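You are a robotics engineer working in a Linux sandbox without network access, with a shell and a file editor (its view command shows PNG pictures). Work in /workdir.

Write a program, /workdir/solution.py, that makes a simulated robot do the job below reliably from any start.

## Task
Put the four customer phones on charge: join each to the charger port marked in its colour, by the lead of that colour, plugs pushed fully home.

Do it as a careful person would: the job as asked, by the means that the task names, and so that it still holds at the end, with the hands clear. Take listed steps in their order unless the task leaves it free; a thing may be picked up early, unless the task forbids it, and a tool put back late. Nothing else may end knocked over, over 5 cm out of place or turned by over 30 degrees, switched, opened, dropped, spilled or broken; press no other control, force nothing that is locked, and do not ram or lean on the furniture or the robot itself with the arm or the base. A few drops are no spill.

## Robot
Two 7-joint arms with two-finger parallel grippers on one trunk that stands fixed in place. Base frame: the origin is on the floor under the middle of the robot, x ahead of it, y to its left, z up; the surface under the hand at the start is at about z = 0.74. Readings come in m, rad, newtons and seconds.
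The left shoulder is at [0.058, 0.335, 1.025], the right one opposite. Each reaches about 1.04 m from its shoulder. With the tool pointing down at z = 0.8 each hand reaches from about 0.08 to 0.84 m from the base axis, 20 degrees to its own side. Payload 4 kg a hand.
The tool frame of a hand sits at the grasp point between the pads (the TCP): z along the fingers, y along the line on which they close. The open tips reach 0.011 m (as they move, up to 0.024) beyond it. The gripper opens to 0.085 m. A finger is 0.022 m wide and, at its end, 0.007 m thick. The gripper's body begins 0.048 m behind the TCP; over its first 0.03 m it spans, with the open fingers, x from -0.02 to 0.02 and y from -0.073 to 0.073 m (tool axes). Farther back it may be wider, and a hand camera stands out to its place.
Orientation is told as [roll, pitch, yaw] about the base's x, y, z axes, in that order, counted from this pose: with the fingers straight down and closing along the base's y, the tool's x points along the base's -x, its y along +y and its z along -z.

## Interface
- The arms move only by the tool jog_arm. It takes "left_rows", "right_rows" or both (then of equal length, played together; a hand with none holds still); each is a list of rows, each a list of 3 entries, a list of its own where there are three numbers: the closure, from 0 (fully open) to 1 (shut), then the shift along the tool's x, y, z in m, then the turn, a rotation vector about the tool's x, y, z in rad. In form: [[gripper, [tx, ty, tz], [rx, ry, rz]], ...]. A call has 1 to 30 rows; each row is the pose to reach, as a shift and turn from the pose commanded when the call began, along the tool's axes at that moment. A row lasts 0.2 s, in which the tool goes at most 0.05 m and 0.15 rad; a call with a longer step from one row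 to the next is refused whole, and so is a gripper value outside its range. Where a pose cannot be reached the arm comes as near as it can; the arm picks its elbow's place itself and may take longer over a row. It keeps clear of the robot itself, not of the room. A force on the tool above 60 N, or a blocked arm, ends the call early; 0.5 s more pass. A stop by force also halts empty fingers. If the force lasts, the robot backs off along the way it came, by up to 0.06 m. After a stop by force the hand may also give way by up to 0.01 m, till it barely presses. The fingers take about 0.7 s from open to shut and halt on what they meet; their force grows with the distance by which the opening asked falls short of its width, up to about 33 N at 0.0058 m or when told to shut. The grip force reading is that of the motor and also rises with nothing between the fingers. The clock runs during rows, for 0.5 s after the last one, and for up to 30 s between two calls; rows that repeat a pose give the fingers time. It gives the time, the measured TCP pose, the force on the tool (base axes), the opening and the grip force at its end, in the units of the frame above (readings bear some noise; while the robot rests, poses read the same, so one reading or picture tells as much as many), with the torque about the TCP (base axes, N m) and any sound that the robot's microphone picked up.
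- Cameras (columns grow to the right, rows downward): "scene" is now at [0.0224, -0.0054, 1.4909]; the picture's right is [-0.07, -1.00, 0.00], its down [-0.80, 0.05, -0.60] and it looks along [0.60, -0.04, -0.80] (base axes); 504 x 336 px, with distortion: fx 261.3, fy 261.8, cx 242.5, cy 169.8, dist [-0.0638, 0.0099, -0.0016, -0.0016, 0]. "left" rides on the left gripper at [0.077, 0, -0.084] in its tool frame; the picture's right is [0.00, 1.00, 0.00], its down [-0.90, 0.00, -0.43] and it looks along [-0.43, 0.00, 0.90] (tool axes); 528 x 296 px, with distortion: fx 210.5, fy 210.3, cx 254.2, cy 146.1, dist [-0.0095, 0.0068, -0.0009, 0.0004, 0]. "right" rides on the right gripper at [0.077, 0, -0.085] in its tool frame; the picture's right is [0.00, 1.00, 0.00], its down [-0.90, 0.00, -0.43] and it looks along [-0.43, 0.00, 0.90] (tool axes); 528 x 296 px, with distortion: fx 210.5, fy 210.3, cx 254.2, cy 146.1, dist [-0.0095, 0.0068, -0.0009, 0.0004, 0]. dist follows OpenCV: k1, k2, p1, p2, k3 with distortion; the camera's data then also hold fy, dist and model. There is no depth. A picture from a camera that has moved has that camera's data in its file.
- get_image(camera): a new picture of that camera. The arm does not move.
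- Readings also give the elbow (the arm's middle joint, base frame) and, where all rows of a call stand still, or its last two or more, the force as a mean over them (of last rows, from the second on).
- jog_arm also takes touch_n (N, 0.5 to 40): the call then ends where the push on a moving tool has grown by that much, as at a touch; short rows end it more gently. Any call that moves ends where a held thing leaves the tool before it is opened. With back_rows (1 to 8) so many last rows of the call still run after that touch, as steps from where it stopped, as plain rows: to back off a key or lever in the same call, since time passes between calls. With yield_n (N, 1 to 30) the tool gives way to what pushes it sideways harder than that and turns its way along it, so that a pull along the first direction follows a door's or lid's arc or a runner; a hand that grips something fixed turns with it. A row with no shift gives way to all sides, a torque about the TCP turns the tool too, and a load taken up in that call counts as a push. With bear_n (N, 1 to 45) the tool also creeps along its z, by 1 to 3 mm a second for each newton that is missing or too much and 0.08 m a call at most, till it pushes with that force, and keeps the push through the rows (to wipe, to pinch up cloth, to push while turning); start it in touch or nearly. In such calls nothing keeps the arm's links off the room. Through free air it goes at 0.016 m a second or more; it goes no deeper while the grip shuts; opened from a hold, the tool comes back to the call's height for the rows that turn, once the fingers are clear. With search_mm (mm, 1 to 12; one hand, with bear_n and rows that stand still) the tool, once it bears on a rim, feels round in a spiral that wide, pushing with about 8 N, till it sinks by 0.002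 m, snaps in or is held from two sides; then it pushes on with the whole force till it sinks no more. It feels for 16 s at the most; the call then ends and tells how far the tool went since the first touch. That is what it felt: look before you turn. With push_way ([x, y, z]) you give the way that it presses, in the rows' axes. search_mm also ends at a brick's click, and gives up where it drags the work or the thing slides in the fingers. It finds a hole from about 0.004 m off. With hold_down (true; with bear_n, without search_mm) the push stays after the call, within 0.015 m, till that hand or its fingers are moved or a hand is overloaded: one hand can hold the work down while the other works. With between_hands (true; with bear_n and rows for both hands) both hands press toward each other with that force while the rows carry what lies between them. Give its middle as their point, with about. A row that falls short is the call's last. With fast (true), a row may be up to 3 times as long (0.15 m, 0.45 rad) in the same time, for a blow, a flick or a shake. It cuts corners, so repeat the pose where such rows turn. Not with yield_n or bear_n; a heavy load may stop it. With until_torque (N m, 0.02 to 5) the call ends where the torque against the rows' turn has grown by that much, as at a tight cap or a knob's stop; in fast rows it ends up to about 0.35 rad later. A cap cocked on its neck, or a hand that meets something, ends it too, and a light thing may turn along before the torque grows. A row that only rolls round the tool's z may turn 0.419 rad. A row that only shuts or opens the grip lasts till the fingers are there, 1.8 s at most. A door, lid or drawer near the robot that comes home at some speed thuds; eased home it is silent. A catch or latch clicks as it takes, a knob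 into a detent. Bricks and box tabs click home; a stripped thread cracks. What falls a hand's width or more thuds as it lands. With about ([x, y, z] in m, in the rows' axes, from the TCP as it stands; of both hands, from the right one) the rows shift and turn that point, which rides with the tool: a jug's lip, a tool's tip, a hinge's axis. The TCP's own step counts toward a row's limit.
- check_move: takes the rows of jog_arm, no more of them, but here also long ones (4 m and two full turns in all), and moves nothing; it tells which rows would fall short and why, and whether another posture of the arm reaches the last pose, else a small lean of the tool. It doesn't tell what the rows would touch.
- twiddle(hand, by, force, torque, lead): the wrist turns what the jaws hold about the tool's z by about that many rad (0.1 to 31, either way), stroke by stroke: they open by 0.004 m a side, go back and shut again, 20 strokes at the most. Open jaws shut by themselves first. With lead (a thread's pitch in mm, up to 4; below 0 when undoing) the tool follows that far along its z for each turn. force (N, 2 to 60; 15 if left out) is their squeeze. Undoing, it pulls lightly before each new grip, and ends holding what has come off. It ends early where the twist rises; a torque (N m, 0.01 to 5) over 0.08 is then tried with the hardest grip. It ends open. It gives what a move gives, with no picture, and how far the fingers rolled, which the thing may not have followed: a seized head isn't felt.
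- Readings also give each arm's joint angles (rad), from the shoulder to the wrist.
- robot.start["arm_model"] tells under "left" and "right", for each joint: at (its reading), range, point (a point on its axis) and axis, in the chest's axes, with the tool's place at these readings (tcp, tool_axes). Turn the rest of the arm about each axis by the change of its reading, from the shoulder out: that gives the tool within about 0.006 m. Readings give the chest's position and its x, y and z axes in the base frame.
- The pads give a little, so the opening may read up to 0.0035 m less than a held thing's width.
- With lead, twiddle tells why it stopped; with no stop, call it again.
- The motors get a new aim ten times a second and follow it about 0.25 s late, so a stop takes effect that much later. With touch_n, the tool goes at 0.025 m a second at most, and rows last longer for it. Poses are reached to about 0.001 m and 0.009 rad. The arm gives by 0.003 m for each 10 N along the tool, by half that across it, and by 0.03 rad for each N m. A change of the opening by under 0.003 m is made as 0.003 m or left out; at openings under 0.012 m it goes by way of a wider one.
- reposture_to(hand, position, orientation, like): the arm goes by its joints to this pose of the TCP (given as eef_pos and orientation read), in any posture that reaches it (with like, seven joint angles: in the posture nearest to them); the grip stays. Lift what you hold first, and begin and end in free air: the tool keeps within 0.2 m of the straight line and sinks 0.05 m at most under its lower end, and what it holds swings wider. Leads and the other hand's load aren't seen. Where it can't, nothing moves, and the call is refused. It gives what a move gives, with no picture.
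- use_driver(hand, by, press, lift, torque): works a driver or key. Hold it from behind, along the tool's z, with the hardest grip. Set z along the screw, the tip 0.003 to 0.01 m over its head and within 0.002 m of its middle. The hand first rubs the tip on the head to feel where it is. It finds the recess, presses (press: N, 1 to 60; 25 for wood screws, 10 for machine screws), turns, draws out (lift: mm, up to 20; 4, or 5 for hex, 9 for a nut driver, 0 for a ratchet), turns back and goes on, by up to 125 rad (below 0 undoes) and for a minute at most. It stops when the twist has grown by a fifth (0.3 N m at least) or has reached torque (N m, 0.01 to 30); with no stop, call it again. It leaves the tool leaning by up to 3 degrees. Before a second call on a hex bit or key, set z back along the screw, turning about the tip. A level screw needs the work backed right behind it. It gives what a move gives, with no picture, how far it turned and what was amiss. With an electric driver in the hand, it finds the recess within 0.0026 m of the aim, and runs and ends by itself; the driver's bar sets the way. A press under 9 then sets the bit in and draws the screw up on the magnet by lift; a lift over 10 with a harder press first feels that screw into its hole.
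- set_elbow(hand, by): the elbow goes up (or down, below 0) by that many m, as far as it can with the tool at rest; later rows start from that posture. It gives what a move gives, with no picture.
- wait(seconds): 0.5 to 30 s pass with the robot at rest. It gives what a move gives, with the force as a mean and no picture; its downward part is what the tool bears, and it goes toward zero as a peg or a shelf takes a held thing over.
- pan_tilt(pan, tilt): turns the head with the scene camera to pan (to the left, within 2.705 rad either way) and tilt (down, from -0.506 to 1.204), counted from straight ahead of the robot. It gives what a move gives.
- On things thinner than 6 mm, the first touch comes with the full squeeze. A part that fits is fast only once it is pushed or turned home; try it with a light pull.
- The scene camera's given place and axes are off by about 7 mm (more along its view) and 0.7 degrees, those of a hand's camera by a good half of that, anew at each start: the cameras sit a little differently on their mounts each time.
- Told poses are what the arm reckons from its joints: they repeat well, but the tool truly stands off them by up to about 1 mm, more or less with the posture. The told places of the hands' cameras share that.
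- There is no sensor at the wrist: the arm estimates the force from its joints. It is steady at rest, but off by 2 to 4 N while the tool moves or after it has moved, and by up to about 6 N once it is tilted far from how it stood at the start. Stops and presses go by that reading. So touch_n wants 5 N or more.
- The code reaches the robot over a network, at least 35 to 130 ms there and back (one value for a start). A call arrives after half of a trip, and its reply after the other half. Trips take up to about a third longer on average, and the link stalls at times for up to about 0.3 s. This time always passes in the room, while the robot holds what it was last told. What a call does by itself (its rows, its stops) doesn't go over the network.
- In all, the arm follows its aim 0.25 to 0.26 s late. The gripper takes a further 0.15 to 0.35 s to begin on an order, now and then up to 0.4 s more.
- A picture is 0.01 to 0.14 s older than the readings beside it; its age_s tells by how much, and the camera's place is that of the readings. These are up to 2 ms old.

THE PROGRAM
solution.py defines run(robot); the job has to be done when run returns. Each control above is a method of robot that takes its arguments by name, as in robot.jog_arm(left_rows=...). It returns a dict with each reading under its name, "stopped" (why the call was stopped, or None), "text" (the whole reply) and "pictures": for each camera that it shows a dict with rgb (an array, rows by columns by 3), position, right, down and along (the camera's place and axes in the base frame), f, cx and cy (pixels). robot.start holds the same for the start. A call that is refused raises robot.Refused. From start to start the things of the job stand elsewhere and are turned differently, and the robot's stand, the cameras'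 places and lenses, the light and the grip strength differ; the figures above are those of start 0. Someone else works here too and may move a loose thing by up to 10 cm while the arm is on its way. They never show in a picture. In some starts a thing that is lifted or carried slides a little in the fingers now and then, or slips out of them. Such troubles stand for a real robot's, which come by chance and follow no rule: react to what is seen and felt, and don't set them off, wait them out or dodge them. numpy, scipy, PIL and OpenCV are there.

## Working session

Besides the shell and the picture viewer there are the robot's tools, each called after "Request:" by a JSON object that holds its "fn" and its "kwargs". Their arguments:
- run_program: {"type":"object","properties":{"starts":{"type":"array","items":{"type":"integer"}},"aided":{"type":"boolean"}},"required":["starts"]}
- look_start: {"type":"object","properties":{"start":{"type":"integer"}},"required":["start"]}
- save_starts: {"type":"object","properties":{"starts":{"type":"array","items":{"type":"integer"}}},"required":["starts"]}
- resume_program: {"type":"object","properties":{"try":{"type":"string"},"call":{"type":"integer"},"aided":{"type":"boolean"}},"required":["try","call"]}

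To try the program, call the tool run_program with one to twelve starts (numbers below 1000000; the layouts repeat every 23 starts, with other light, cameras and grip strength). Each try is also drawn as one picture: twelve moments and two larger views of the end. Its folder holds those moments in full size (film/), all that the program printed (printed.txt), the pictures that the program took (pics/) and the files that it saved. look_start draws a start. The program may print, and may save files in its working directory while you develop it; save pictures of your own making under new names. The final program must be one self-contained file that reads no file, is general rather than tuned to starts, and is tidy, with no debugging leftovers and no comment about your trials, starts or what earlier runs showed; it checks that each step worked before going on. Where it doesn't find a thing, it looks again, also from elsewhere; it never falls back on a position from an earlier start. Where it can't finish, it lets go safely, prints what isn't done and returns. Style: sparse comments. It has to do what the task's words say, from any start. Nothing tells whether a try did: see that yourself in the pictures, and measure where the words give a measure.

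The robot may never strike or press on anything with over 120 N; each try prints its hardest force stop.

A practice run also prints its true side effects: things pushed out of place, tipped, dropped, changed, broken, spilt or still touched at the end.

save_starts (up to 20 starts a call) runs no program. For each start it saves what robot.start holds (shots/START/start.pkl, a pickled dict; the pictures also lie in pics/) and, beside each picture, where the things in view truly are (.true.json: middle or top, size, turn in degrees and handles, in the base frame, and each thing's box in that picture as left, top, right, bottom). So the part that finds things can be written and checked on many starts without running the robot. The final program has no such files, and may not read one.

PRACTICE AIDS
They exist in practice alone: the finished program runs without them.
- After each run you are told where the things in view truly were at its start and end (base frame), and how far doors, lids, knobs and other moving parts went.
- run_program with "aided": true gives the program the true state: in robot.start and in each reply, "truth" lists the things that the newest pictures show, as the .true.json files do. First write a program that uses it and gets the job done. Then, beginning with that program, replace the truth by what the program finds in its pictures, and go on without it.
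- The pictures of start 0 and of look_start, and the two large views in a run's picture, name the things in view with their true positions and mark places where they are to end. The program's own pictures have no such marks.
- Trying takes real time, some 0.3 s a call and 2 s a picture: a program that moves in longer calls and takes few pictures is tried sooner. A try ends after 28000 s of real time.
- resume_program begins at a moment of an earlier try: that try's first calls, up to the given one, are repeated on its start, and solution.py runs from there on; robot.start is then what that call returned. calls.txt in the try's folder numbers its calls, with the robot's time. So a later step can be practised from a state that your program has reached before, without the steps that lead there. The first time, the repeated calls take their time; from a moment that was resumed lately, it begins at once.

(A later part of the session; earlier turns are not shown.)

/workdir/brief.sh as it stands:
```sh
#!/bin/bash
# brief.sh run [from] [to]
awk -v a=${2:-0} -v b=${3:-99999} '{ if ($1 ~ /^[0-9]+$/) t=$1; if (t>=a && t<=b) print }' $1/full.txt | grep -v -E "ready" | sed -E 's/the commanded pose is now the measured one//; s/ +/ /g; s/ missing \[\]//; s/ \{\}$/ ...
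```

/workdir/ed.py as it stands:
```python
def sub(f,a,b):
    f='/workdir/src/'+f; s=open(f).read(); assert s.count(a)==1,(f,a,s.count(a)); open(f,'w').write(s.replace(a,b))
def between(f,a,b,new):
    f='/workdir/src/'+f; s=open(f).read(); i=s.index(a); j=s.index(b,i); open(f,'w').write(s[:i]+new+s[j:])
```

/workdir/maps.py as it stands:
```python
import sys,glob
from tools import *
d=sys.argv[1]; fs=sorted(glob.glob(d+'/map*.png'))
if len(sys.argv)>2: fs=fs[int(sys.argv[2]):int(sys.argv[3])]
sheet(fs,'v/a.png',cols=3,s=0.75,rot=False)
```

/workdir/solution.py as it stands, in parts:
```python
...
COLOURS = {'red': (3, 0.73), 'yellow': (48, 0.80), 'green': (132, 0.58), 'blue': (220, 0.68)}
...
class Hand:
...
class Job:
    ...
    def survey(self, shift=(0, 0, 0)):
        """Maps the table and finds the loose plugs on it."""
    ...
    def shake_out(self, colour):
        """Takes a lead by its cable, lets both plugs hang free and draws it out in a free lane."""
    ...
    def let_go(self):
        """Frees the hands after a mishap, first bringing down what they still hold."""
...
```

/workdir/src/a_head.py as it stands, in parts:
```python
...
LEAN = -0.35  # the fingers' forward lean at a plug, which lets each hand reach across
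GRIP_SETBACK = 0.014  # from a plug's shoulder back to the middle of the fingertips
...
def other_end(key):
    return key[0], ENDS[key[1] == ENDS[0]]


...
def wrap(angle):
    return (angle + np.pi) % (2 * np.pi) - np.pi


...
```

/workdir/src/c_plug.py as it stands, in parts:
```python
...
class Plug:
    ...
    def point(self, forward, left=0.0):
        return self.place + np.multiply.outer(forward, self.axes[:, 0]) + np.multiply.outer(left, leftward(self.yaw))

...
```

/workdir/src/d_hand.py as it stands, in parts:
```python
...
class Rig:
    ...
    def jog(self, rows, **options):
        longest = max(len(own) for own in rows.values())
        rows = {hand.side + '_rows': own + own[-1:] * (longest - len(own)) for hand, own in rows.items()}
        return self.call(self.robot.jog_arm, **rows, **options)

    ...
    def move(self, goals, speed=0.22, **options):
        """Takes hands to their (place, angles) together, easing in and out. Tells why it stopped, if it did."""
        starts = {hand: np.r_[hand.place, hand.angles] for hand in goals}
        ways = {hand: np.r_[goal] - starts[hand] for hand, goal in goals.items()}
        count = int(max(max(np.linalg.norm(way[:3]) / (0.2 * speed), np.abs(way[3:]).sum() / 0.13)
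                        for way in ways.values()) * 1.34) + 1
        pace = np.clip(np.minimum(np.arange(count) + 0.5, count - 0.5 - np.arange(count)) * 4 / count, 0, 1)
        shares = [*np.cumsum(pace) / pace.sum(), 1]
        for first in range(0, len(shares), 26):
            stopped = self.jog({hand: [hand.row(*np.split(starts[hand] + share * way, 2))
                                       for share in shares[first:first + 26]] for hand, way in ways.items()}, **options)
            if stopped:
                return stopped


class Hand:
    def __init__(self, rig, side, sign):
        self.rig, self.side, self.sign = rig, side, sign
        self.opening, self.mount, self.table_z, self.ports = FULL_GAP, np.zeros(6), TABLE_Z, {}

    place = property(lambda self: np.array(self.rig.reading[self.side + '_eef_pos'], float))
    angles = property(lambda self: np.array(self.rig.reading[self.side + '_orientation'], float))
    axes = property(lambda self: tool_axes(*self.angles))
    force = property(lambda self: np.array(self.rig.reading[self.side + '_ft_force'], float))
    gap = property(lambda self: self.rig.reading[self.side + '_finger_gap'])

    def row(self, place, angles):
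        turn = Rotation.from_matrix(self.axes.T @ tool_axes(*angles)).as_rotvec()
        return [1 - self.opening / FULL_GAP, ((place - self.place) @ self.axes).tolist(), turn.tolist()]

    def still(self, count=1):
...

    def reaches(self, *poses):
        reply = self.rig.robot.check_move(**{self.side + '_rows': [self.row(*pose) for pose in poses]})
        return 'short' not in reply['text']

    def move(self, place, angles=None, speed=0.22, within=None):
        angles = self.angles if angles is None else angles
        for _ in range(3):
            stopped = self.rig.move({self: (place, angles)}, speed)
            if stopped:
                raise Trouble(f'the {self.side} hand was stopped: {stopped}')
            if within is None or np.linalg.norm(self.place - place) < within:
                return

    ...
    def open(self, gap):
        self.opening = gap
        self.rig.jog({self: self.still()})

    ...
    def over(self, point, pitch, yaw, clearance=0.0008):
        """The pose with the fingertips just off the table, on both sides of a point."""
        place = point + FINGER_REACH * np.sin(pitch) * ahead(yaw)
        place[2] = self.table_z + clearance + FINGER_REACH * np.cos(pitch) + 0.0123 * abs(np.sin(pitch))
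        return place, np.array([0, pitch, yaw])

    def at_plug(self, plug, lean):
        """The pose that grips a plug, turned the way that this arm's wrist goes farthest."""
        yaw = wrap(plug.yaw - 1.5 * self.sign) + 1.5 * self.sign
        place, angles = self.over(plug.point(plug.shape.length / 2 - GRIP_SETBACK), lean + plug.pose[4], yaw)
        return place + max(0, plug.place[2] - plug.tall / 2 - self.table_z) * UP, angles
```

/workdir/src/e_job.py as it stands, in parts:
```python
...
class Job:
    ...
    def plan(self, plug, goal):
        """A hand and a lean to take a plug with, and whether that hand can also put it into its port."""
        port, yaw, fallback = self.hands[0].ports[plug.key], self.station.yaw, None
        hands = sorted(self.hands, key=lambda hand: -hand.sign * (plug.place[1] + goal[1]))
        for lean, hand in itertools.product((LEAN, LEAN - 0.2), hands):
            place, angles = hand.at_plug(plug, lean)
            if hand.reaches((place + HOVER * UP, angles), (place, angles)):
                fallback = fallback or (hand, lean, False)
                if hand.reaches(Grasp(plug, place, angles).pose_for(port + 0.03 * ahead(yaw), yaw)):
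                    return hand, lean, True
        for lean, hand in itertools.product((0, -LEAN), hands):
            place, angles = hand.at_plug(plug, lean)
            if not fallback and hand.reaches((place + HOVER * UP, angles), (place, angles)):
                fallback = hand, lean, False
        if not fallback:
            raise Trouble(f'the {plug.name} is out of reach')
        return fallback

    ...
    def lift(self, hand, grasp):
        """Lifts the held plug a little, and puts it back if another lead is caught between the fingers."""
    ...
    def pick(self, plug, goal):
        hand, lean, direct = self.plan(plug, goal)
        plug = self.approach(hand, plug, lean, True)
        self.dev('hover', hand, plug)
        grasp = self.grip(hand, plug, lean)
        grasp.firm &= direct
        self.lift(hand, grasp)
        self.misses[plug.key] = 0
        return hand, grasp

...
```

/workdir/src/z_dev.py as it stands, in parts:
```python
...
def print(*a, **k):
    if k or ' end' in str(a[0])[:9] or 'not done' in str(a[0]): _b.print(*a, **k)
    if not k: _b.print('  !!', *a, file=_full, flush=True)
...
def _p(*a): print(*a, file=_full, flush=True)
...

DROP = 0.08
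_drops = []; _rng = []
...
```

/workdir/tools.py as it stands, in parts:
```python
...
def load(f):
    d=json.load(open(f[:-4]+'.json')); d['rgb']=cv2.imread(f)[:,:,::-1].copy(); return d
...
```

View /workdir/v/a.png

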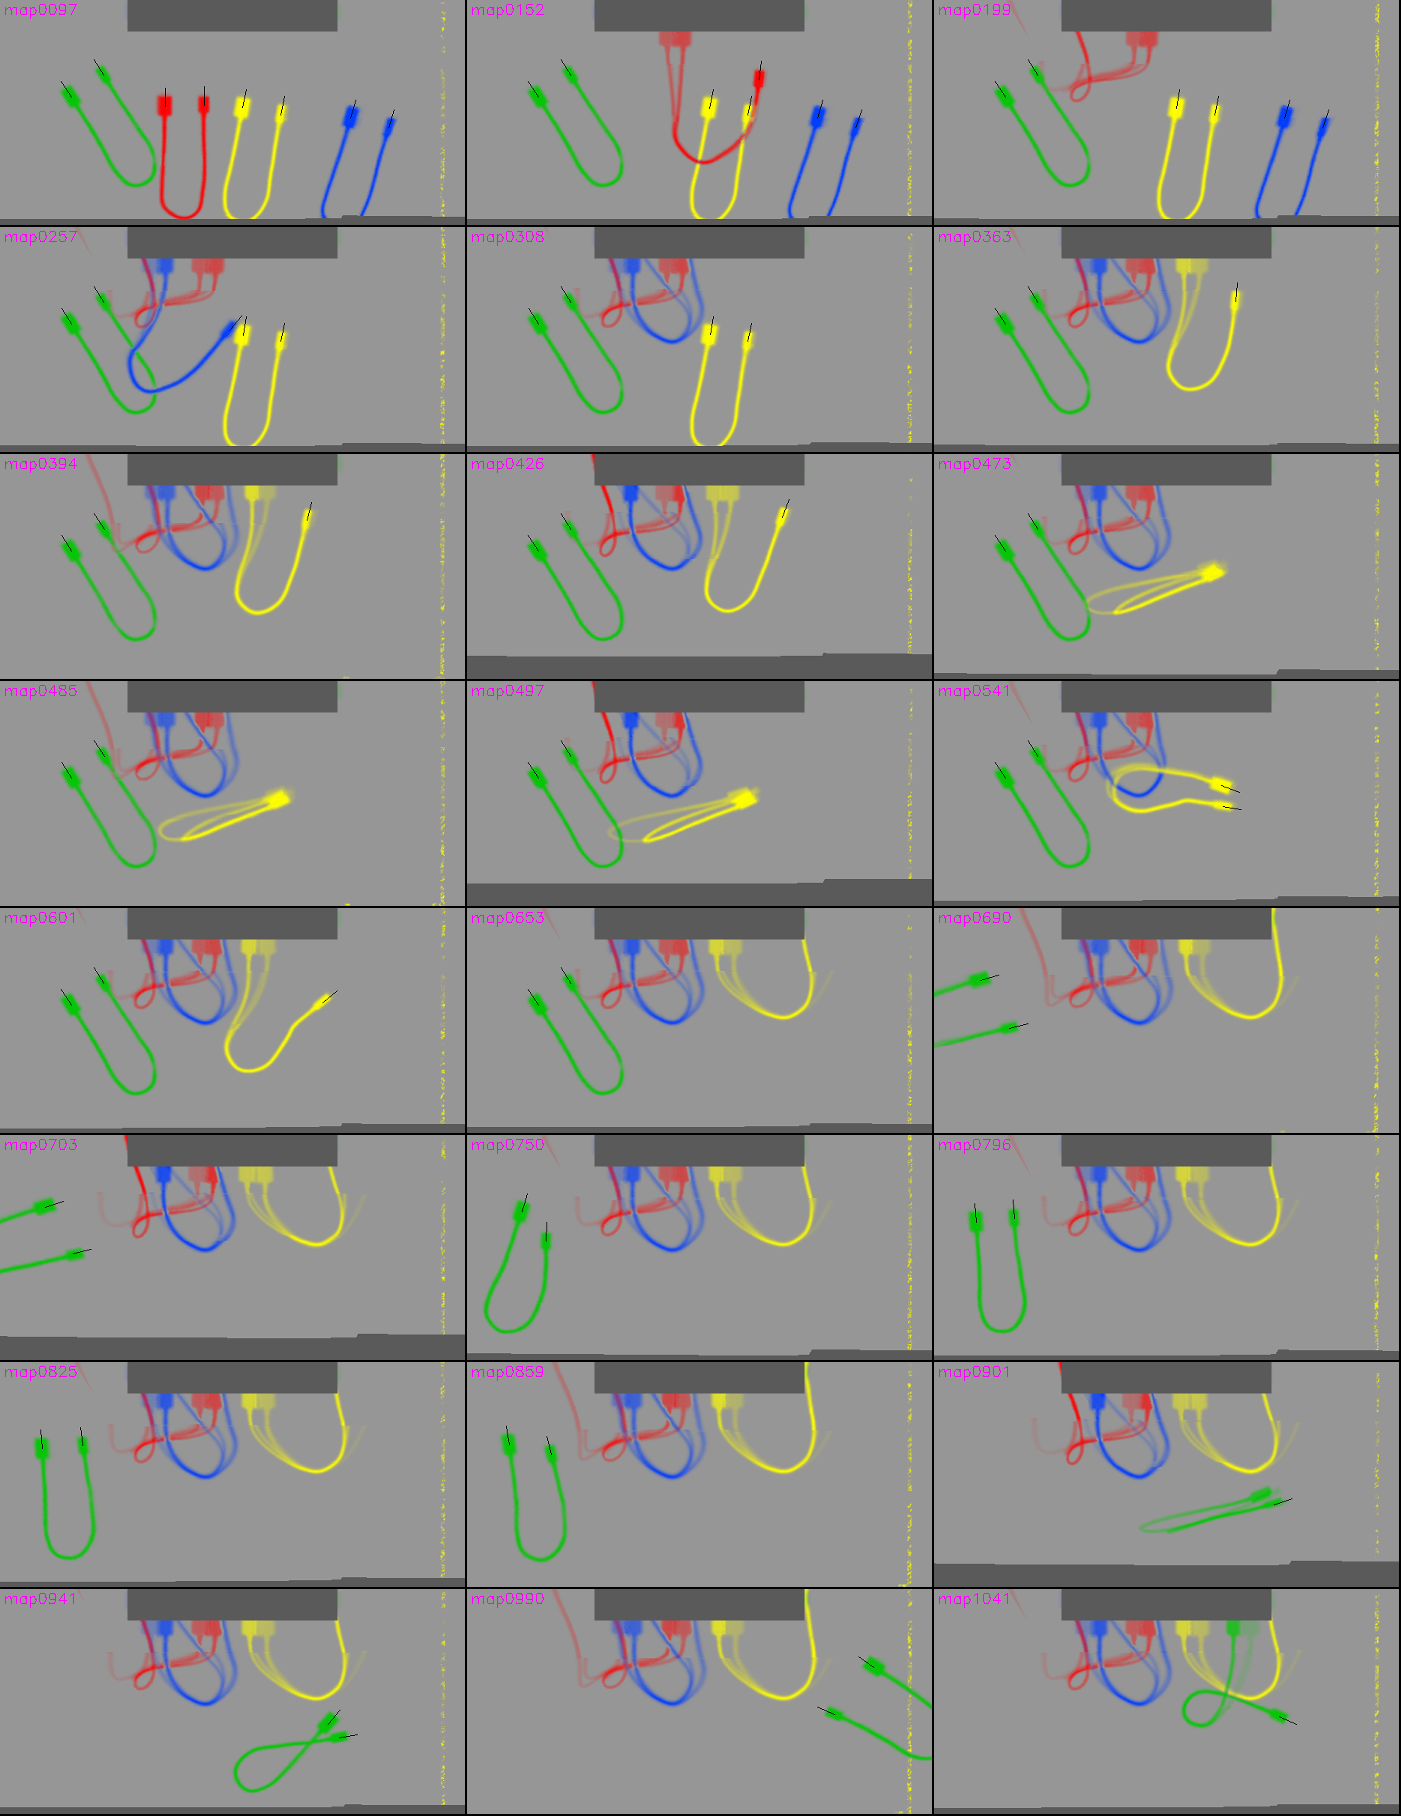

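```bash
cd /workdir; ./brief.sh runs/028_start6 | grep -v -E "survey|hover|lifted|staged|SNAP |for the test" | cut -c1-130; ./brief.sh runs/028_start6 | grep NOSNAP; cat ed.py
```

```text
 94 choose yellow wide [-101. -36.5] yaw 8 crowd 0.00 {'red': ['yellow'], 'yellow': ['blue']}
 113 lay right [ -75. -250.]
 122 set_down right [ -75. -200.]
 144 choose yellow wide [-100.9 -36.4] yaw 8 crowd 0.00
 161 lay left [ -75. -101.1]
 172 DROP [594.8 -12.5 889.5]
 173 STOP left [594.6 -12.5 889.4] [ 2.5 -2.6 1.7] gap 24.0 None ['heard: thud'] ['deliver', 'insert', '_move2', 'open']
 189 choose yellow wide [-72.5 -56.6] yaw -33 crowd 0.00 {'red': ['yellow']}
 206 lay left [ -75. -101.1]
 210 DROP [ 578.8 -0.1 1070.8]
 211 STOP left [ 579. 0. 1071.] [ 1.5 -2.6 0.1] gap 24.0 None ['heard: thud'] ['deliver', 'hang_and_lower', '_move2', 'open']
 228 choose yellow wide [-27.5 -27.2] yaw -50 crowd 0.02 {'red': ['yellow']}
 246 DROP [625.8 29.7 787.5]
 263 choose yellow pin [-85.9 -80.9] yaw -63 crowd 0.00 {'red': ['yellow']}
 280 DROP [566.2 -18.1 804.5]
 299 choose yellow wide [-26.2 -27.7] yaw -53 crowd 0.00 {'red': ['yellow']}
 312 lay left [-75. -75.]
 344 choose yellow wide [-63.7 -41.6] yaw 6 crowd 0.00
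 362 lay left [-135. -101.1]
 368 DROP [ 537.5 -28.3 1072.2]
 370 STOP left [ 537.5 -28.3 1072.5] [ 1.5 -2.8 0.9] gap 24.0 None ['heard: thud'] ['deliver', 'hang_and_lower', '_move2', 'open']
 386 choose yellow wide [-118.2 -52. ] yaw -81 crowd 0.00 {'red': ['yellow']}
 405 lay right [-135. -101.1]
 446 choose yellow pin [-146.5 -103.8] yaw -45 crowd 0.00
 501 choose red wide [-42.6 50.7] yaw -8 crowd 0.00
 517 lay left [-125. -39.1]
 558 choose red small [-117.1 -53.7] yaw -50 crowd 0.00
 575 DROP [533.3 6.4 790.5]
 593 choose red small [-119.2 -64.3] yaw -61 crowd 0.00
 593 approach overhead 0.022 aside [-14.4 4.1 0. ] 0.000
 642 choose blue wide [ -74.3 -201.5] yaw -5 crowd 0.00
 658 lay right [-90. 24.2]
 670 DROP [583. 96.1 945.5]
 671 STOP right [583. 96.1 945.5] [ 0.8 -0.5 2.5] gap 24.0 None ['heard: thud'] ['deliver', 'hang_and_lower', '_move2', 'open']
 687 choose green wide [-72.3 195.5] yaw 29 crowd 0.00 {'blue': ['green']}
 702 lay left [-120. -164.]
 747 choose green small [-118.7 -178.8] yaw -49 crowd 0.00
 793 choose blue wide [-99.5 67. ] yaw 10 edge crowd 0.05
 806 gripped LOOSE gap 8.4
 808 lay left [-135. 35.]
 816 set_down left [-135. 85.]
 837 choose blue wide [-142.3 103.6] yaw 12 edge crowd 0.00
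 849 gripped LOOSE gap 8.4
 852 lay left [-135. 40.]
 853 DROP [507.9 154.8 835.4]
 869 choose blue wide [-150.8 110.9] yaw -27 crowd 0.00
 883 lay left [-130. 24.2]
 896 DROP [587.1 144.5 788.8]
 913 choose blue pin [-111.7 28. ] yaw -21 crowd 0.00
 928 lay left [-135. 85.]
 936 set_down left [-135. 35.]
 958 choose blue wide [-135.2 79.2] yaw -8 crowd 0.00
 973 lay left [-135. 24.2]
 982 DROP [548.4 105. 907. ]
 984 STOP left [548.4 105. 907. ] [ 1.3 -3.2 1.1] gap 24.0 None ['heard: thud'] ['deliver', 'insert', '_move2', 'open']
1000 choose blue wide [-140.6 58.8] yaw -48 crowd 0.00
1014 lay left [-125. 24.2]
1055 choose blue pin [-113.5 4.8] yaw -42 crowd 0.00
 !! all four phones are on charge
 !! 1101 end todo set() steps 22 drops [171, 209, 245, 280, 368, 575, 669, 852, 896, 982]
def sub(f,a,b):
    f='/workdir/src/'+f; s=open(f).read(); assert s.count(a)==1,(f,a,s.count(a)); open(f,'w').write(s.replace(a,b))
def between(f,a,b,new):
    f='/workdir/src/'+f; s=open(f).read(); i=s.index(a); j=s.index(b,i); open(f,'w').write(s[:i]+new+s[j:])
```

```bash
cd /workdir; ls runs/028_start1 | head -20; awk '{print}' runs/028_start1/calls.txt | grep -E " 8(3|4)[0-9]\.[0-9]" | cut -c1-200 | head -30; python - <<'E'
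import pickle,glob
f=glob.glob('shots/*/start.pkl')[0]; s=pickle.load(open(f,'rb'))
for side in ('left','right'):
    m=s['arm_model'][side]
    print(side,[ (j['at'],j['range']) for j in (m['joints'] if 'joints' in m else m) ] if True else '')
E
```

```text
calls.txt
film
film.png
full.txt
log.pkl
map0060.png
map0097.png
map0152.png
map0199.png
map0257.png
map0308.png
map0363.png
map0394.png
map0426.png
map0473.png
map0485.png
map0497.png
map0541.png
map0601.png
map0653.png
638 830.6 s jog_arm
639 832.2 s jog_arm
640 833.6 s jog_arm
641 834.6 s jog_arm
642 836.7 s jog_arm
643 838.1 s jog_arm
644 839.3 s jog_arm
645 840.3 s jog_arm
646 841.5 s jog_arm
647 842.5 s jog_arm
648 843.5 s jog_arm
649 844.7 s jog_arm
650 846.3 s jog_arm
651 847.7 s jog_armTraceback (most recent call last):
  File "<stdin>", line 5, in <module>
TypeError: string indices must be integers, not 'str'
```

```bash
cd /workdir; python - <<'E'
import pickle,glob
f=glob.glob('shots/*/start.pkl')[0]; s=pickle.load(open(f,'rb'))
m=s['arm_model']['left']; print(type(m), list(m)[:10] if isinstance(m,dict) else m[:1])
for side in ('left','right'):
    m=s['arm_model'][side]
    for k,v in m.items():
        if isinstance(v,list) and v and isinstance(v[0],dict): print(side,[(j['at'],j['range']) for j in v])
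        elif isinstance(v,dict): print(side,k,v.get('at'),v.get('range'))
E
grep -n -i "cable" runs/02[4-7]*/full.txt | head
```

```text
<class 'dict'> ['at', 'range', 'point', 'axis', 'slides', 'tcp', 'tool_axes']
```

```bash
cd /workdir; python - <<'E'
import pickle,glob
f=glob.glob('shots/*/start.pkl')[0]; s=pickle.load(open(f,'rb'))
for side in ('left','right'):
    m=s['arm_model'][side]; print(side,m['at'],m['range'])
E
grep -n -i "cable" runs/02[0-8]*/full.txt runs/02[0-8]*/printed.txt | head; grep -n "check_move" runs/028_start1/calls.txt | wc -l; cat runs/028_start1/printed.txt | tail
```

```text
left [-0.13823, 0.54734, -0.81001, 1.3343, 0.39218, 1.42017, 2.48622] [[-3.05433, 3.05433], [-2.19911, 2.19911], [-3.05433, 3.05433], [0.03491, 2.53073], [-3.05433, 3.05433], [-2.04204, 2.04204], [-3.05433, 3.05433]]
right [-0.4564, 0.52185, -1.11753, 1.39714, 0.466, 1.50587, 2.50647] [[-3.05433, 3.05433], [-2.19911, 2.19911], [-3.05433, 3.05433], [0.03491, 2.53073], [-3.05433, 3.05433], [-2.04204, 2.04204], [-3.05433, 3.05433]]
runs/028_start1/full.txt:109:  !! the green cable could not be gripped
56
1140 end todo set() steps 25 drops [378, 410, 455, 523, 671, 809, 883, 971]
```

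```bash
cd /workdir; cp -r src src_028; python - <<'E'
from ed import *
between('d_hand.py',"        starts = {hand: np.r_[hand.place, hand.angles] for hand in goals}\n","\n\nclass Hand:",
'''        for _ in range(8):
            starts = {hand: np.r_[hand.place, hand.angles] for hand in goals}
            ways = {hand: np.r_[goal] - starts[hand] for hand, goal in goals.items()}
            rows = 1.34 * max(max(np.linalg.norm(way[:3]) / (0.2 * speed), np.abs(way[3:]).sum() / 0.13)
                              for way in ways.values())
            legs = int(rows / 28) + 1
            count = int(rows / legs) + 1
            pace = np.clip(np.minimum(np.arange(count) + 0.5, count - 0.5 - np.arange(count)) * 4 / count, 0, 1)
            shares = np.r_[np.cumsum(pace) / pace.sum(), 1] / legs
            stopped = self.jog({hand: [hand.row(*np.split(starts[hand] + share * way, 2)) for share in shares]
                                for hand, way in ways.items()}, **options)
            if stopped or legs == 1:
                return stopped
        return 'it does not get there'
''')
sub('d_hand.py',"""    angles = property(lambda self: np.array(self.rig.reading[self.side + '_orientation'], float))
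""","")
sub('d_hand.py',"""    def row(self, place, angles):""","""    @property
    def angles(self):
        roll, pitch, yaw = self.rig.reading[self.side + '_orientation']
        return np.array([roll, pitch, self.heading(yaw)])

    def heading(self, yaw):
        \"\"\"The same heading, counted round the way that this arm's wrist goes farthest.\"\"\"
        return wrap(yaw - 1.5 * self.sign) + 1.5 * self.sign

    def row(self, place, angles):""")
between('d_hand.py',"    def reaches(self","    def move(self, place",'''    def reaches(self, *poses):
        halfway = (self.place + poses[0][0]) / 2, (self.angles + poses[0][1]) / 2
        reply = self.rig.robot.check_move(**{self.side + '_rows': [self.row(*pose) for pose in (halfway, *poses)]})
        return 'short' not in reply['text']

''')
between('d_hand.py',"    def at_plug(self","        return place + max(0",'''    def at_plug(self, plug, lean):
        place, angles = self.over(plug.point(plug.shape.length / 2 - GRIP_SETBACK), lean + plug.pose[4], self.heading(plug.yaw))
''')
sub('e_job.py',"""        self.lift(hand, grasp)
        self.misses[plug.key] = 0
""","""        self.lift(hand, grasp)
        self.misses[plug.key] = self.misses[other_end(plug.key)] = 0
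""")
sub('e_job.py',"""        for lean, hand in itertools.product((LEAN, LEAN - 0.2), hands):
""","""        backward = abs(wrap(plug.yaw - yaw)) > 2.1  # a forward lean would then dip the camera toward the phones
        for lean, hand in itertools.product(() if backward else (LEAN, LEAN - 0.2), hands):
""")
E
grep -n "HOVER\|unit(" src/*.py | head
```

```text
src/a_head.py:28:HOVER = 0.055
src/a_head.py:48:def unit(v):
src/b_view.py:171:            if view.shows(place, 20, 0.35) and unit(place - view.place) @ ahead(yaw) > 0.45:
src/e_job.py:174:            if hand.reaches((place + HOVER * UP, angles), (place, angles)):
src/e_job.py:180:            if not fallback and hand.reaches((place + HOVER * UP, angles), (place, angles)):
src/e_job.py:192:        for offset, height, speed in ((aside, 0.11, 0.22), (aside, HOVER, 0.12), (0, low, 0.1)):
```

```bash
cd /workdir; python - <<'E'
from ed import *
sub('z_dev.py',"DROP = 0.08","DROP = 0.0")
s=open('src/z_dev.py').read()
s+='''
SHAKE = True
_set_up = Job.set_up
def _set_up2(self):
    _set_up(self)
    if SHAKE:
        for colour in COLOURS:
            self.survey()
            try: self.shake_out(colour)
            except Trouble as t: print(t); self.let_go()
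Job.set_up = _set_up2
_open = Hand.open
def _open2(self, gap):
    _open(self, gap)
    if gap == 0 and self.gap < 0.006: _p('%4.0f closed' % self.rig.reading['time_s'], 'gap %.2f' % (self.gap * 1000), self.place * 1000, self.angles * 57.3, self.rig.reading[self.side + '_grasp_force'])
Hand.open = _open2
'''
open('src/z_dev.py','w').write(s)
E
cat src/[a-z]_*.py > solution.py; python -c "import solution"; rm -f full.txt
```

```text
(no output)
```

Request:
{"fn": "run_program", "kwargs": {"starts": [3,17], "aided": true}}

```text
start 3: the program ran to its end; ended at 901 s after 694 calls; force stops 0; side effects: none; picture: runs/029_start3/film.png
truly, at the start (base frame, m): green charging lead middle [0.502, 0.183, 0.742]; green wide plug middle [0.594, 0.17, 0.744], turned -114.0 degrees; green small plug middle [0.574, 0.122, 0.743], turned -114.0 degrees; red charging lead middle [0.493, 0.021, 0.742]; red wide plug middle [0.575, 0.065, 0.744], turned -78.0 degrees; red small plug middle [0.586, 0.015, 0.743], turned -78.0 degrees; yellow charging lead middle [0.471, -0.087, 0.742]; yellow wide plug middle [0.563, -0.054, 0.744], turned -77.0 degrees; yellow pin plug middle [0.56, -0.087, 0.744], turned -72.0 degrees; blue charging lead middle [0.527, -0.163, 0.742]; blue wide plug middle [0.617, -0.14, 0.744], turned -88.0 degrees; blue pin plug middle [0.621, -0.191, 0.744], turned -92.0 degrees; inner frame middle [0.485, 0.392, 0.759], turned -90.0 degrees; teal battery middle [0.569, 0.392, 0.758], turned -90.0 degrees; frame rest middle [0.569, 0.392, 0.75], turned -90.0 degrees; red customer phone middle [0.796, 0.141, 0.795], turned -90.0 degrees
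truly, at the end (base frame, m): green charging lead middle [0.602, -0.061, 0.764]; green wide plug middle [0.646, -0.094, 0.76], turned -91.0 degrees; green small plug middle [0.711, -0.046, 0.795], turned -90.0 degrees; red charging lead middle [0.62, 0.105, 0.766]; red wide plug middle [0.646, 0.032, 0.759], turned -92.0 degrees; red small plug middle [0.711, 0.142, 0.795], turned -88.0 degrees; yellow charging lead middle [0.6, -0.105, 0.762]; yellow wide plug middle [0.646, -0.031, 0.759], turned -90.0 degrees; yellow pin plug middle [0.715, -0.141, 0.798], turned -90.0 degrees; blue charging lead middle [0.6, 0.046, 0.764]; blue wide plug middle [0.646, 0.094, 0.759], turned -90.0 degrees; blue pin plug middle [0.714, 0.048, 0.797], turned -90.0 degrees; inner frame middle [0.485, 0.392, 0.759], turned -90.0 degrees; teal battery middle [0.569, 0.392, 0.758], turned -90.0 degrees; frame rest middle [0.569, 0.392, 0.75], turned -90.0 degrees; shield can middle [0.467, 0.546, 0.757], turned -90.0 degrees
truly, parts that move: brown return box left side turns from 90 (shut) to 0 (open) degrees: 0 at the start, 0 to 0 on the way, 0 at the end; brown return box left back ear turns from 90 (shut) to 0 (open) degrees: 0 at the start, 0 to 0 on the way, 0 at the end
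 901 end todo set() steps 13 drops []

start 17: the program ran to its end; ended at 715 s after 529 calls; force stops 0; side effects: none; picture: runs/029_start17/film.png
truly, at the start (base frame, m): green charging lead middle [0.55, 0.245, 0.742]; green wide plug middle [0.64, 0.221, 0.744], turned -121.0 degrees; green small plug middle [0.614, 0.176, 0.743], turned -121.0 degrees; red charging lead middle [0.488, 0.098, 0.742]; red wide plug middle [0.58, 0.113, 0.744], turned -96.0 degrees; red small plug middle [0.575, 0.062, 0.743], turned -96.0 degrees; yellow charging lead middle [0.464, -0.035, 0.742]; yellow wide plug middle [0.554, -0.01, 0.744], turned -91.0 degrees; yellow pin plug middle [0.557, -0.062, 0.744], turned -91.0 degrees; blue charging lead middle [0.514, -0.243, 0.742]; blue wide plug middle [0.581, -0.178, 0.744], turned -62.0 degrees; blue pin plug middle [0.609, -0.222, 0.744], turned -62.0 degrees; inner frame middle [0.485, 0.392, 0.759], turned -90.0 degrees; teal battery middle [0.569, 0.392, 0.758], turned -90.0 degrees; frame rest middle [0.569, 0.392, 0.75], turned -90.0 degrees; rose gold cover middle [0.651, 0.392, 0.759], turned -90.0 degrees
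truly, at the end (base frame, m): green charging lead middle [0.612, -0.042, 0.768]; green wide plug middle [0.646, -0.094, 0.759], turned -91.0 degrees; green small plug middle [0.711, -0.047, 0.795], turned -90.0 degrees; red charging lead middle [0.611, 0.097, 0.765]; red wide plug middle [0.646, 0.031, 0.759], turned -91.0 degrees; red small plug middle [0.712, 0.141, 0.794], turned -89.0 degrees; yellow charging lead middle [0.622, -0.105, 0.763]; yellow wide plug middle [0.646, -0.031, 0.759], turned 90.0 degrees; yellow pin plug middle [0.714, -0.14, 0.798], turned 53.0 degrees; blue charging lead middle [0.598, 0.053, 0.782]; blue wide plug middle [0.646, 0.094, 0.759], turned -89.0 degrees; blue pin plug middle [0.713, 0.047, 0.797], turned -90.0 degrees; inner frame middle [0.485, 0.392, 0.759], turned -90.0 degrees; teal battery middle [0.569, 0.392, 0.758], turned -90.0 degrees; frame rest middle [0.569, 0.392, 0.75], turned -90.0 degrees; shield can middle [0.467, 0.546, 0.757], turned -90.0 degrees
truly, parts that move: brown return box left side turns from 90 (shut) to 0 (open) degrees: 0 at the start, 0 to 0 on the way, 0 at the end; brown return box left back ear turns from 90 (shut) to 0 (open) degrees: 0 at the start, 0 to 0 on the way, 0 at the end
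 715 end todo set() steps 9 drops []
```

```bash
cd /workdir; for s in 3 17; do ./brief.sh runs/029_start$s | grep -v -E "survey|hover|lifted|staged|SNAP " | cut -c1-150; ./brief.sh runs/029_start$s | grep NOSNAP; echo; done; python maps.py runs/029_start3 1 19
```

```text
 106 closed gap 1.90 [450.5 -11.5 767.2] [ 0.2 -20. -2.4] 40.8
 106 lay left [-75. 20.]
 151 closed gap 1.20 [427. -66.9 766.9] [ -0.2 -19.9 12. ] 41.1
 154 closed gap 0.00 [426.6 -66.9 770.3] [ -0.2 -20.4 11.5] 30.7
 !! the yellow cable could not be gripped
 184 closed gap 1.90 [444.4 190.4 767.7] [ 0.1 -20. 88.5] 40.1
 184 lay left [-75. 225.]
 226 closed gap 1.20 [ 467.9 -154.4 767.8] [ 0. -19.8 -88.9] 40.8
 229 closed gap 0.00 [ 469.6 -154.2 770.4] [ 0. -20.3 -88.9] 30.0
 !! the blue cable could not be gripped
 246 choose red wide [-91.3 4.5] yaw -26 edge crowd 0.00 {'yellow': ['blue']}
 260 gripped LOOSE gap 8.4
 262 lay left [-75. -5.]
 270 set_down left [-75. 45.]
 290 choose red wide [-67. -1.8] yaw -23 crowd 0.00 {'yellow': ['red', 'blue']}
 308 lay left [-135. -23.9]
 !! the red wide plug has shifted in the fingers
 320 set_down left [-135. 31.1]
 340 choose yellow pin [-102.2 -87.8] yaw 17 crowd 0.00 {'red': ['yellow'], 'yellow': ['blue']}
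 356 lay right [ -75. -250.]
 366 set_down right [ -75. -200.]
 386 choose yellow wide [-96.6 -54.9] yaw 12 crowd 0.00
 402 lay right [ -75. -101.]
 !! the yellow wide plug has shifted in the fingers
 414 set_down right [-75. -46.]
 434 choose yellow wide [-73. -46.3] yaw -6 crowd 0.00 {'red': ['yellow']}
 452 lay right [ -75. -101.]
 487 choose yellow pin [ -70. -100.] yaw -15 crowd 0.00
 530 choose red wide [-133.8 30.6] yaw -8 crowd 0.00
 546 lay left [-125. -38.9]
 !! the red wide plug has shifted in the fingers
 559 set_down left [-125. 16.1]
 579 choose red wide [-122.7 15.7] yaw -17 crowd 0.00
 595 lay left [-125. -38.9]
 648 choose red small [-133.8 17.5] yaw -83 crowd 0.00
 709 choose blue wide [ -73.1 -199.6] yaw -2 crowd 0.00
 723 lay right [-95. 24.1]
 762 choose blue pin [-71.7 21.2] yaw -19 crowd 0.00
 806 choose green wide [-28.7 205.4] yaw -15 crowd 0.00
 819 lay left [-120. -164.2]
 861 choose green small [-103.2 -162.3] yaw -29 crowd 0.00
 !! all four phones are on charge
 !! 901 end todo set() steps 13 drops []
 NOSNAP red wide plug left -2.9/2 0.7/2 2.8/4 3.4/8 3.7/13 3.8/20 4.2/24 4.3/29 5.2/33 | end [10.2 -0.3 1. ] [-33. 7.1 19.9]
 NOSNAP red small plug right -2.1/1 1.0/-0 3.2/3 3.6/8 3.7/12 3.8/18 4.0/24 4.1/30 4.3/33 | end [9.3 1.4 2.3] [-33.3 -9.1 18.9]

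 106 closed gap 1.90 [428.3 101. 767. ] [ 0. -19.6 72. ] 25.0
 106 lay left [-75. 110.]
 149 closed gap 1.90 [418.7 -54.8 767.4] [ 0. -20.1 -22.9] 25.6
 149 lay right [-75. -50.]
 193 closed gap 1.50 [505.2 287.8 767.9] [ -0.1 -20.4 17.5] 26.1
 196 closed gap 0.00 [505.6 287.8 769.5] [ 0.2 -19.9 16.9] 21.2
 !! the green cable could not be gripped
 226 closed gap 2.30 [ 470. -283.2 766.4] [ 0.2 -20.1 -9.5] 26.0
 226 lay right [ -75. -230.]
 256 choose yellow wide [-105.5 -11.5] yaw 15 edge crowd 0.00
 271 gripped LOOSE gap 8.4
 273 lay right [-75. -75.]
 282 set_down right [-75. -25.]
 302 choose yellow wide [-65.5 -16.8] yaw 49 crowd 0.00 {'red': ['yellow']}
 319 lay right [ -75. -101.]
 357 choose yellow pin [-74.5 -96.7] yaw -85 crowd 0.00
 409 choose red wide [-94.6 100.7] yaw -3 crowd 0.00
 426 lay left [-100. -39.]
 466 choose red small [-105.6 -34.1] yaw -29 crowd 0.00
 512 choose blue wide [-104.1 -198.3] yaw -3 crowd 0.00
 526 lay right [-100. 23.9]
 566 choose blue pin [-110. 34.6] yaw -42 crowd 0.00
 610 choose green wide [-16.3 221.3] yaw -24 crowd 0.00
 624 lay left [-100. -163.9]
 666 choose green small [-93.3 27.5] yaw 77 crowd 0.19
 666 approach overhead 0.029 aside [-14.6 3.4 0. ] 0.000
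 !! all four phones are on charge
 !! 715 end todo set() steps 9 drops []
```

View /workdir/v/a.png

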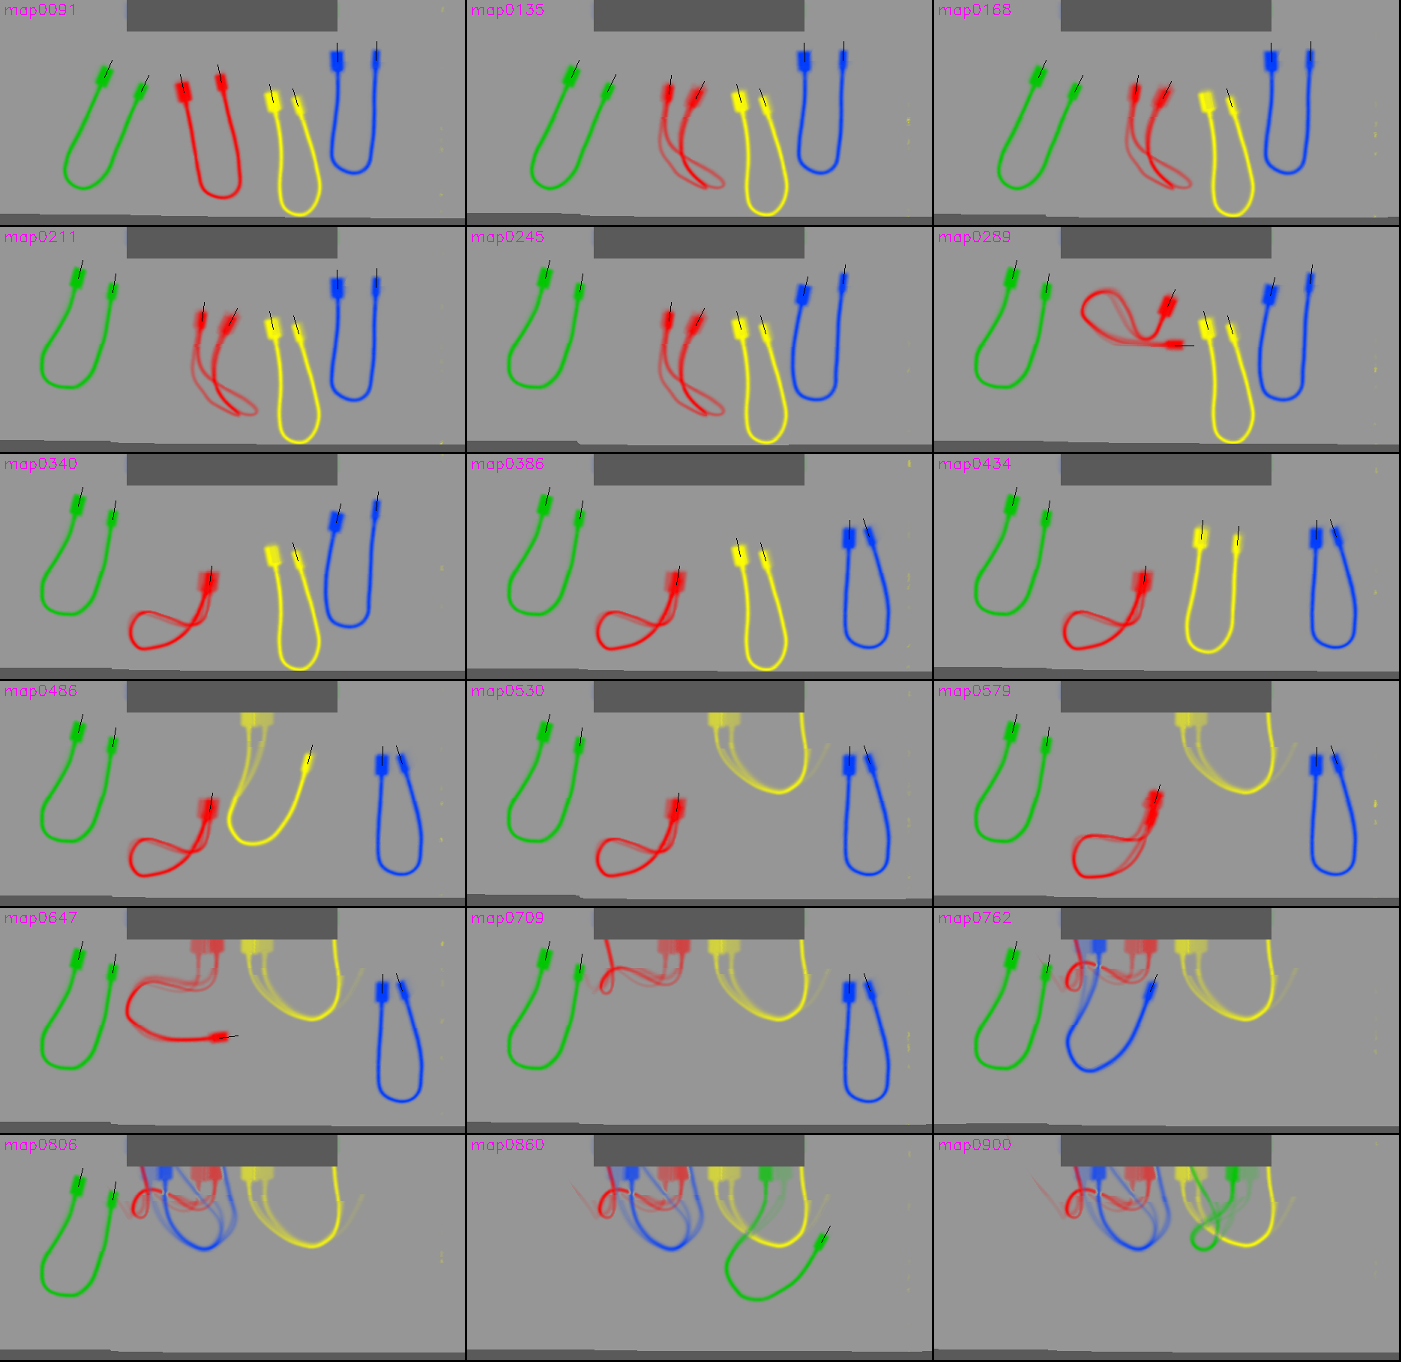

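```bash
cd /workdir; grep ready runs/029_start3/full.txt; ./brief.sh runs/029_start3 285 900 | grep -v -E "survey" | cut -c1-190
```

```text
  83 ready [(0.7405, array([659. ,  31.1, 759.3])), (0.74, array([658.3,  31.4, 758.4]))] small
 290 choose red wide [-67. -1.8] yaw -23 crowd 0.00 {'yellow': ['red', 'blue']}
 300 hover left red wide plug mis 0.006 true [-0.6 -0.4 0.5] p0
 308 lifted gap 16.1 true [-0.2 -0. -0.5] p-0 ends [-1.4 1. ]
 308 lay left [-135. -23.9]
 320 staged gap 16.1 true [-1.3 -0.2 -1.8] p-4 ends [-2.7 -2.3]
 !! the red wide plug has shifted in the fingers
 320 set_down left [-135. 31.1]
 340 choose yellow pin [-102.2 -87.8] yaw 17 crowd 0.00 {'red': ['yellow'], 'yellow': ['blue']}
 350 hover right blue wide plug mis 0.006 true [ 1. -0.3 0. ] p0
 356 lifted gap 16.1 true [0.7 0.8 0.5] p0 ends [-0.6 1.4]
 356 lay right [ -75. -250.]
 366 set_down right [ -75. -200.]
 386 choose yellow wide [-96.6 -54.9] yaw 12 crowd 0.00
 396 hover right yellow wide plug mis 0.011 true [0.1 0.7 0. ] p0
 402 lifted gap 16.1 true [0.3 0.4 0.2] p0 ends [-1.1 0.6]
 402 lay right [ -75. -101.]
 414 staged gap 16.1 true [-0.8 0.2 -0.9] p-2 ends [-3.1 -1.9]
 !! the yellow wide plug has shifted in the fingers
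 414 set_down right [-75. -46.]
 434 choose yellow wide [-73. -46.3] yaw -6 crowd 0.00 {'red': ['yellow']}
 445 hover right yellow wide plug mis 0.007 true [-0.2 0.5 0. ] p0
 452 lifted gap 16.1 true [ 0.3 -0.1 0. ] p0 ends [-1.3 0.4]
 452 lay right [ -75. -101.]
 464 staged gap 16.1 true [0.3 0.3 0.6] p0 ends [-0.7 0.9]
 SNAP yellow wide plug right -1.7/1 0.5/5 2.0/6 3.0/10 4.9/16 5.8/18 9.8/15 | end [14.8 0.2 0.4] [-15.1 -1.3 3.5]
 487 choose yellow pin [ -70. -100.] yaw -15 crowd 0.00
 496 hover right yellow pin plug mis 0.007 true [ 1.2 -0.1 -0.5] p0
 502 lifted gap 8.7 true [0.9 0. 0. ] p0 ends [-1.4 0.9]
 505 staged gap 8.7 true [ 0.9 0.3 -0.3] p0 ends [-0.7 1.4]
 SNAP yellow pin plug right -2.0/-1 0.7/-1 3.5/2 4.7/4 7.3/5 8.6/9 9.7/14 10.5/15 14.4/16 | end [19.4 0.1 0.1] [-15.5 -3.6 5.5]
 530 choose red wide [-133.8 30.6] yaw -8 crowd 0.00
 539 hover left red wide plug mis 0.093 true [-8.1 -0.1 6.5] p0
 546 lifted gap 16.1 true [-7.2 0.3 6.9] p0 ends [5. 2.6]
 546 lay left [-125. -38.9]
 559 staged gap 16.1 true [-8.1 0.1 6.7] p-0 ends [4.7 2.2]
 !! the red wide plug has shifted in the fingers
 559 set_down left [-125. 16.1]
 579 choose red wide [-122.7 15.7] yaw -17 crowd 0.00
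 588 hover left red wide plug mis 0.106 true [-1.5 0.5 3.7] p17
 595 lifted gap 16.1 true [-0.7 -0.3 3.6] p17 ends [ 0.8 10.1]
 595 lay left [-125. -38.9]
 607 staged gap 16.1 true [-1.2 -0.2 3.7] p17 ends [0.4 9.9]
 NOSNAP red wide plug left -2.9/2 0.7/2 2.8/4 3.4/8 3.7/13 3.8/20 4.2/24 4.3/29 5.2/33 | end [10.2 -0.3 1. ] [-33. 7.1 19.9]
 623 staged gap 16.1 true [-0.9 -0.4 3.6] p15 ends [1.2 9.4]
 SNAP red wide plug left -1.5/1 1.1/0 3.0/4 3.5/8 3.6/16 4.3/21 4.9/24 5.0/30 8.1/30 10.5/30 | end [15.5 0.5 -2.7] [-29.6 3.6 13.6]
 648 choose red small [-133.8 17.5] yaw -83 crowd 0.00
 657 hover right red small plug mis 0.053 true [-1.8 0.5 2.5] p14
 664 lifted gap 12.1 true [-1.2 -0.5 2.4] p14 ends [-2.1 6.6]
 669 staged gap 12.1 true [-0.6 0.1 3. ] p13 ends [-0. 6.5]
 NOSNAP red small plug right -2.1/1 1.0/-0 3.2/3 3.6/8 3.7/12 3.8/18 4.0/24 4.1/30 4.3/33 | end [9.3 1.4 2.3] [-33.3 -9.1 18.9]
 683 staged gap 12.1 true [-0.6 -0.3 3.2] p13 ends [-0.1 6.2]
 SNAP red small plug right -2.5/1 0.1/1 3.1/4 3.8/8 4.1/13 4.7/17 5.8/22 5.9/27 6.4/30 9.1/30 | end [14.1 1.5 0.2] [-29.8 -6.3 17.1]
 709 choose blue wide [ -73.1 -199.6] yaw -2 crowd 0.00
 717 hover right blue wide plug mis 0.005 true [0.4 0.5 0. ] p0
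 723 lifted gap 16.1 true [0.2 0.1 0.1] p-0 ends [-0.4 1.5]
 723 lay right [-95. 24.1]
 738 staged gap 16.1 true [0.4 0.5 0.6] p-0 ends [-0.5 1. ]
 SNAP blue wide plug right -2.1/1 0.3/3 1.7/7 2.5/10 3.2/14 5.0/15 5.1/20 9.5/18 | end [14.5 0.2 0.1] [-17.6 -2.4 6.2]
 762 choose blue pin [-71.7 21.2] yaw -19 crowd 0.00
 770 hover left blue pin plug mis 0.006 true [-0.1 -0.6 -1. ] p0
 777 lifted gap 8.7 true [ 0.5 -0.6 -0.8] p0 ends [-0.8 2.3]
 780 staged gap 8.7 true [ 0.7 -0.4 -0.6] p0 ends [-0.4 3.7]
 SNAP blue pin plug left -2.5/1 0.7/2 3.4/3 4.3/6 5.6/8 8.5/10 9.4/16 10.2/20 11.2/23 15.1/21 | end [20.1 0.7 0.2] [-21.1 1.5 2.3]
 806 choose green wide [-28.7 205.4] yaw -15 crowd 0.00
 813 hover left green wide plug mis 0.007 true [-1.1 0.3 0.5] p4
 819 lifted gap 16.1 true [-0.8 -0.3 1.1] p3 ends [-0.2 2.8]
 819 lay left [-120. -164.2]
 836 staged gap 16.1 true [-0.9 0.4 1. ] p3 ends [0.5 2.8]
 SNAP green wide plug left -2.1/1 0.9/1 3.1/3 4.1/7 5.5/9 6.6/13 8.1/14 10.4/14 | end [15.4 0.5 -0.1] [-14.4 2. 2.4]
 861 choose green small [-103.2 -162.3] yaw -29 crowd 0.00
 868 hover right green small plug mis 0.009 true [ 0.5 -0.3 0.7] p1
 874 lifted gap 12.1 true [-0.2 0.3 -0.6] p1 ends [-3.1 0.1]
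 879 staged gap 12.1 true [ 0.1 -0.3 -0.1] p1 ends [-2.3 1.2]
 SNAP green small plug right -2.1/-0 -0.1/1 1.5/4 2.6/8 6.1/9 | end [11.1 0.5 0.4] [-9.1 -3.1 3.2]
```

```bash
cd /workdir; cat runs/02[5-9]*/full.txt | grep "survey showing" | awk '{print $5}' | sort -n | uniq -c | head -12; echo; cat runs/02[5-9]*/full.txt | grep "survey showing" | awk '{print $7}' | sort -n | uniq -c | tail -8; cat runs/02[5-9]*/full.txt | grep -c "survey showing"; grep -l "pulled loose" runs/*/full.txt; cat runs/02[7-9]*/full.txt | grep -c "another lead is caught"
```

```text
     16 0.00
      1 0.70
      1 0.71
      1 0.74
      2 0.75
      1 0.76
      1 0.80
      3 0.87
      7 0.89
      2 0.90
      9 0.91
     15 0.92

      1 0.17
      3 0.18
      1 0.19
      3 0.20
      1 0.23
      2 0.24
      1 0.25
      1 0.26
238
0
```

```bash
cd /workdir; grep -E "survey showing in 0\.([0-7])" runs/02[5-9]*/full.txt | cut -c1-110
```

```text
runs/026_start14/full.txt: 317 survey showing in 0.00 out 0.00 missing []
runs/026_start14/full.txt: 376 survey showing in 0.00 out 0.00 missing []
runs/026_start14/full.txt: 423 survey showing in 0.00 out 0.00 missing []
runs/026_start14/full.txt: 497 survey showing in 0.00 out 0.00 missing [('yellow', 'charger'), ('yellow', 'pho
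runs/026_start14/full.txt: 545 survey showing in 0.00 out 0.00 missing [('yellow', 'charger'), ('yellow', 'pho
runs/026_start14/full.txt: 619 survey showing in 0.00 out 0.00 missing [('yellow', 'charger'), ('yellow', 'pho
runs/026_start14/full.txt: 633 survey showing in 0.00 out 0.00 missing [('yellow', 'charger'), ('yellow', 'pho
runs/026_start14/full.txt: 661 survey showing in 0.00 out 0.00 missing [('yellow', 'charger'), ('yellow', 'pho
runs/026_start14/full.txt: 675 survey showing in 0.00 out 0.00 missing [('yellow', 'charger'), ('yellow', 'pho
runs/026_start14/full.txt: 702 survey showing in 0.00 out 0.00 missing [('yellow', 'charger'), ('yellow', 'pho
runs/026_start14/full.txt: 716 survey showing in 0.00 out 0.00 missing [('yellow', 'charger'), ('yellow', 'pho
runs/026_start14/full.txt: 791 survey showing in 0.00 out 0.00 missing [('yellow', 'charger'), ('yellow', 'pho
runs/026_start14/full.txt: 838 survey showing in 0.00 out 0.00 missing [('yellow', 'charger'), ('yellow', 'pho
runs/026_start8/full.txt: 370 survey showing in 0.00 out 0.00 missing []
runs/026_start8/full.txt: 477 survey showing in 0.00 out 0.00 missing []
runs/026_start8/full.txt: 526 survey showing in 0.00 out 0.00 missing []
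runs/027_start15/full.txt: 417 survey showing in 0.75 out 0.00 missing []
runs/027_start15/full.txt: 474 survey showing in 0.76 out 0.00 missing []
runs/027_start15/full.txt: 577 survey showing in 0.70 out 0.00 missing []
runs/027_start15/full.txt: 631 survey showing in 0.71 out 0.00 missing []
runs/027_start15/full.txt: 676 survey showing in 0.75 out 0.00 missing []
runs/028_start6/full.txt: 869 survey showing in 0.74 out 0.00 missing []
```

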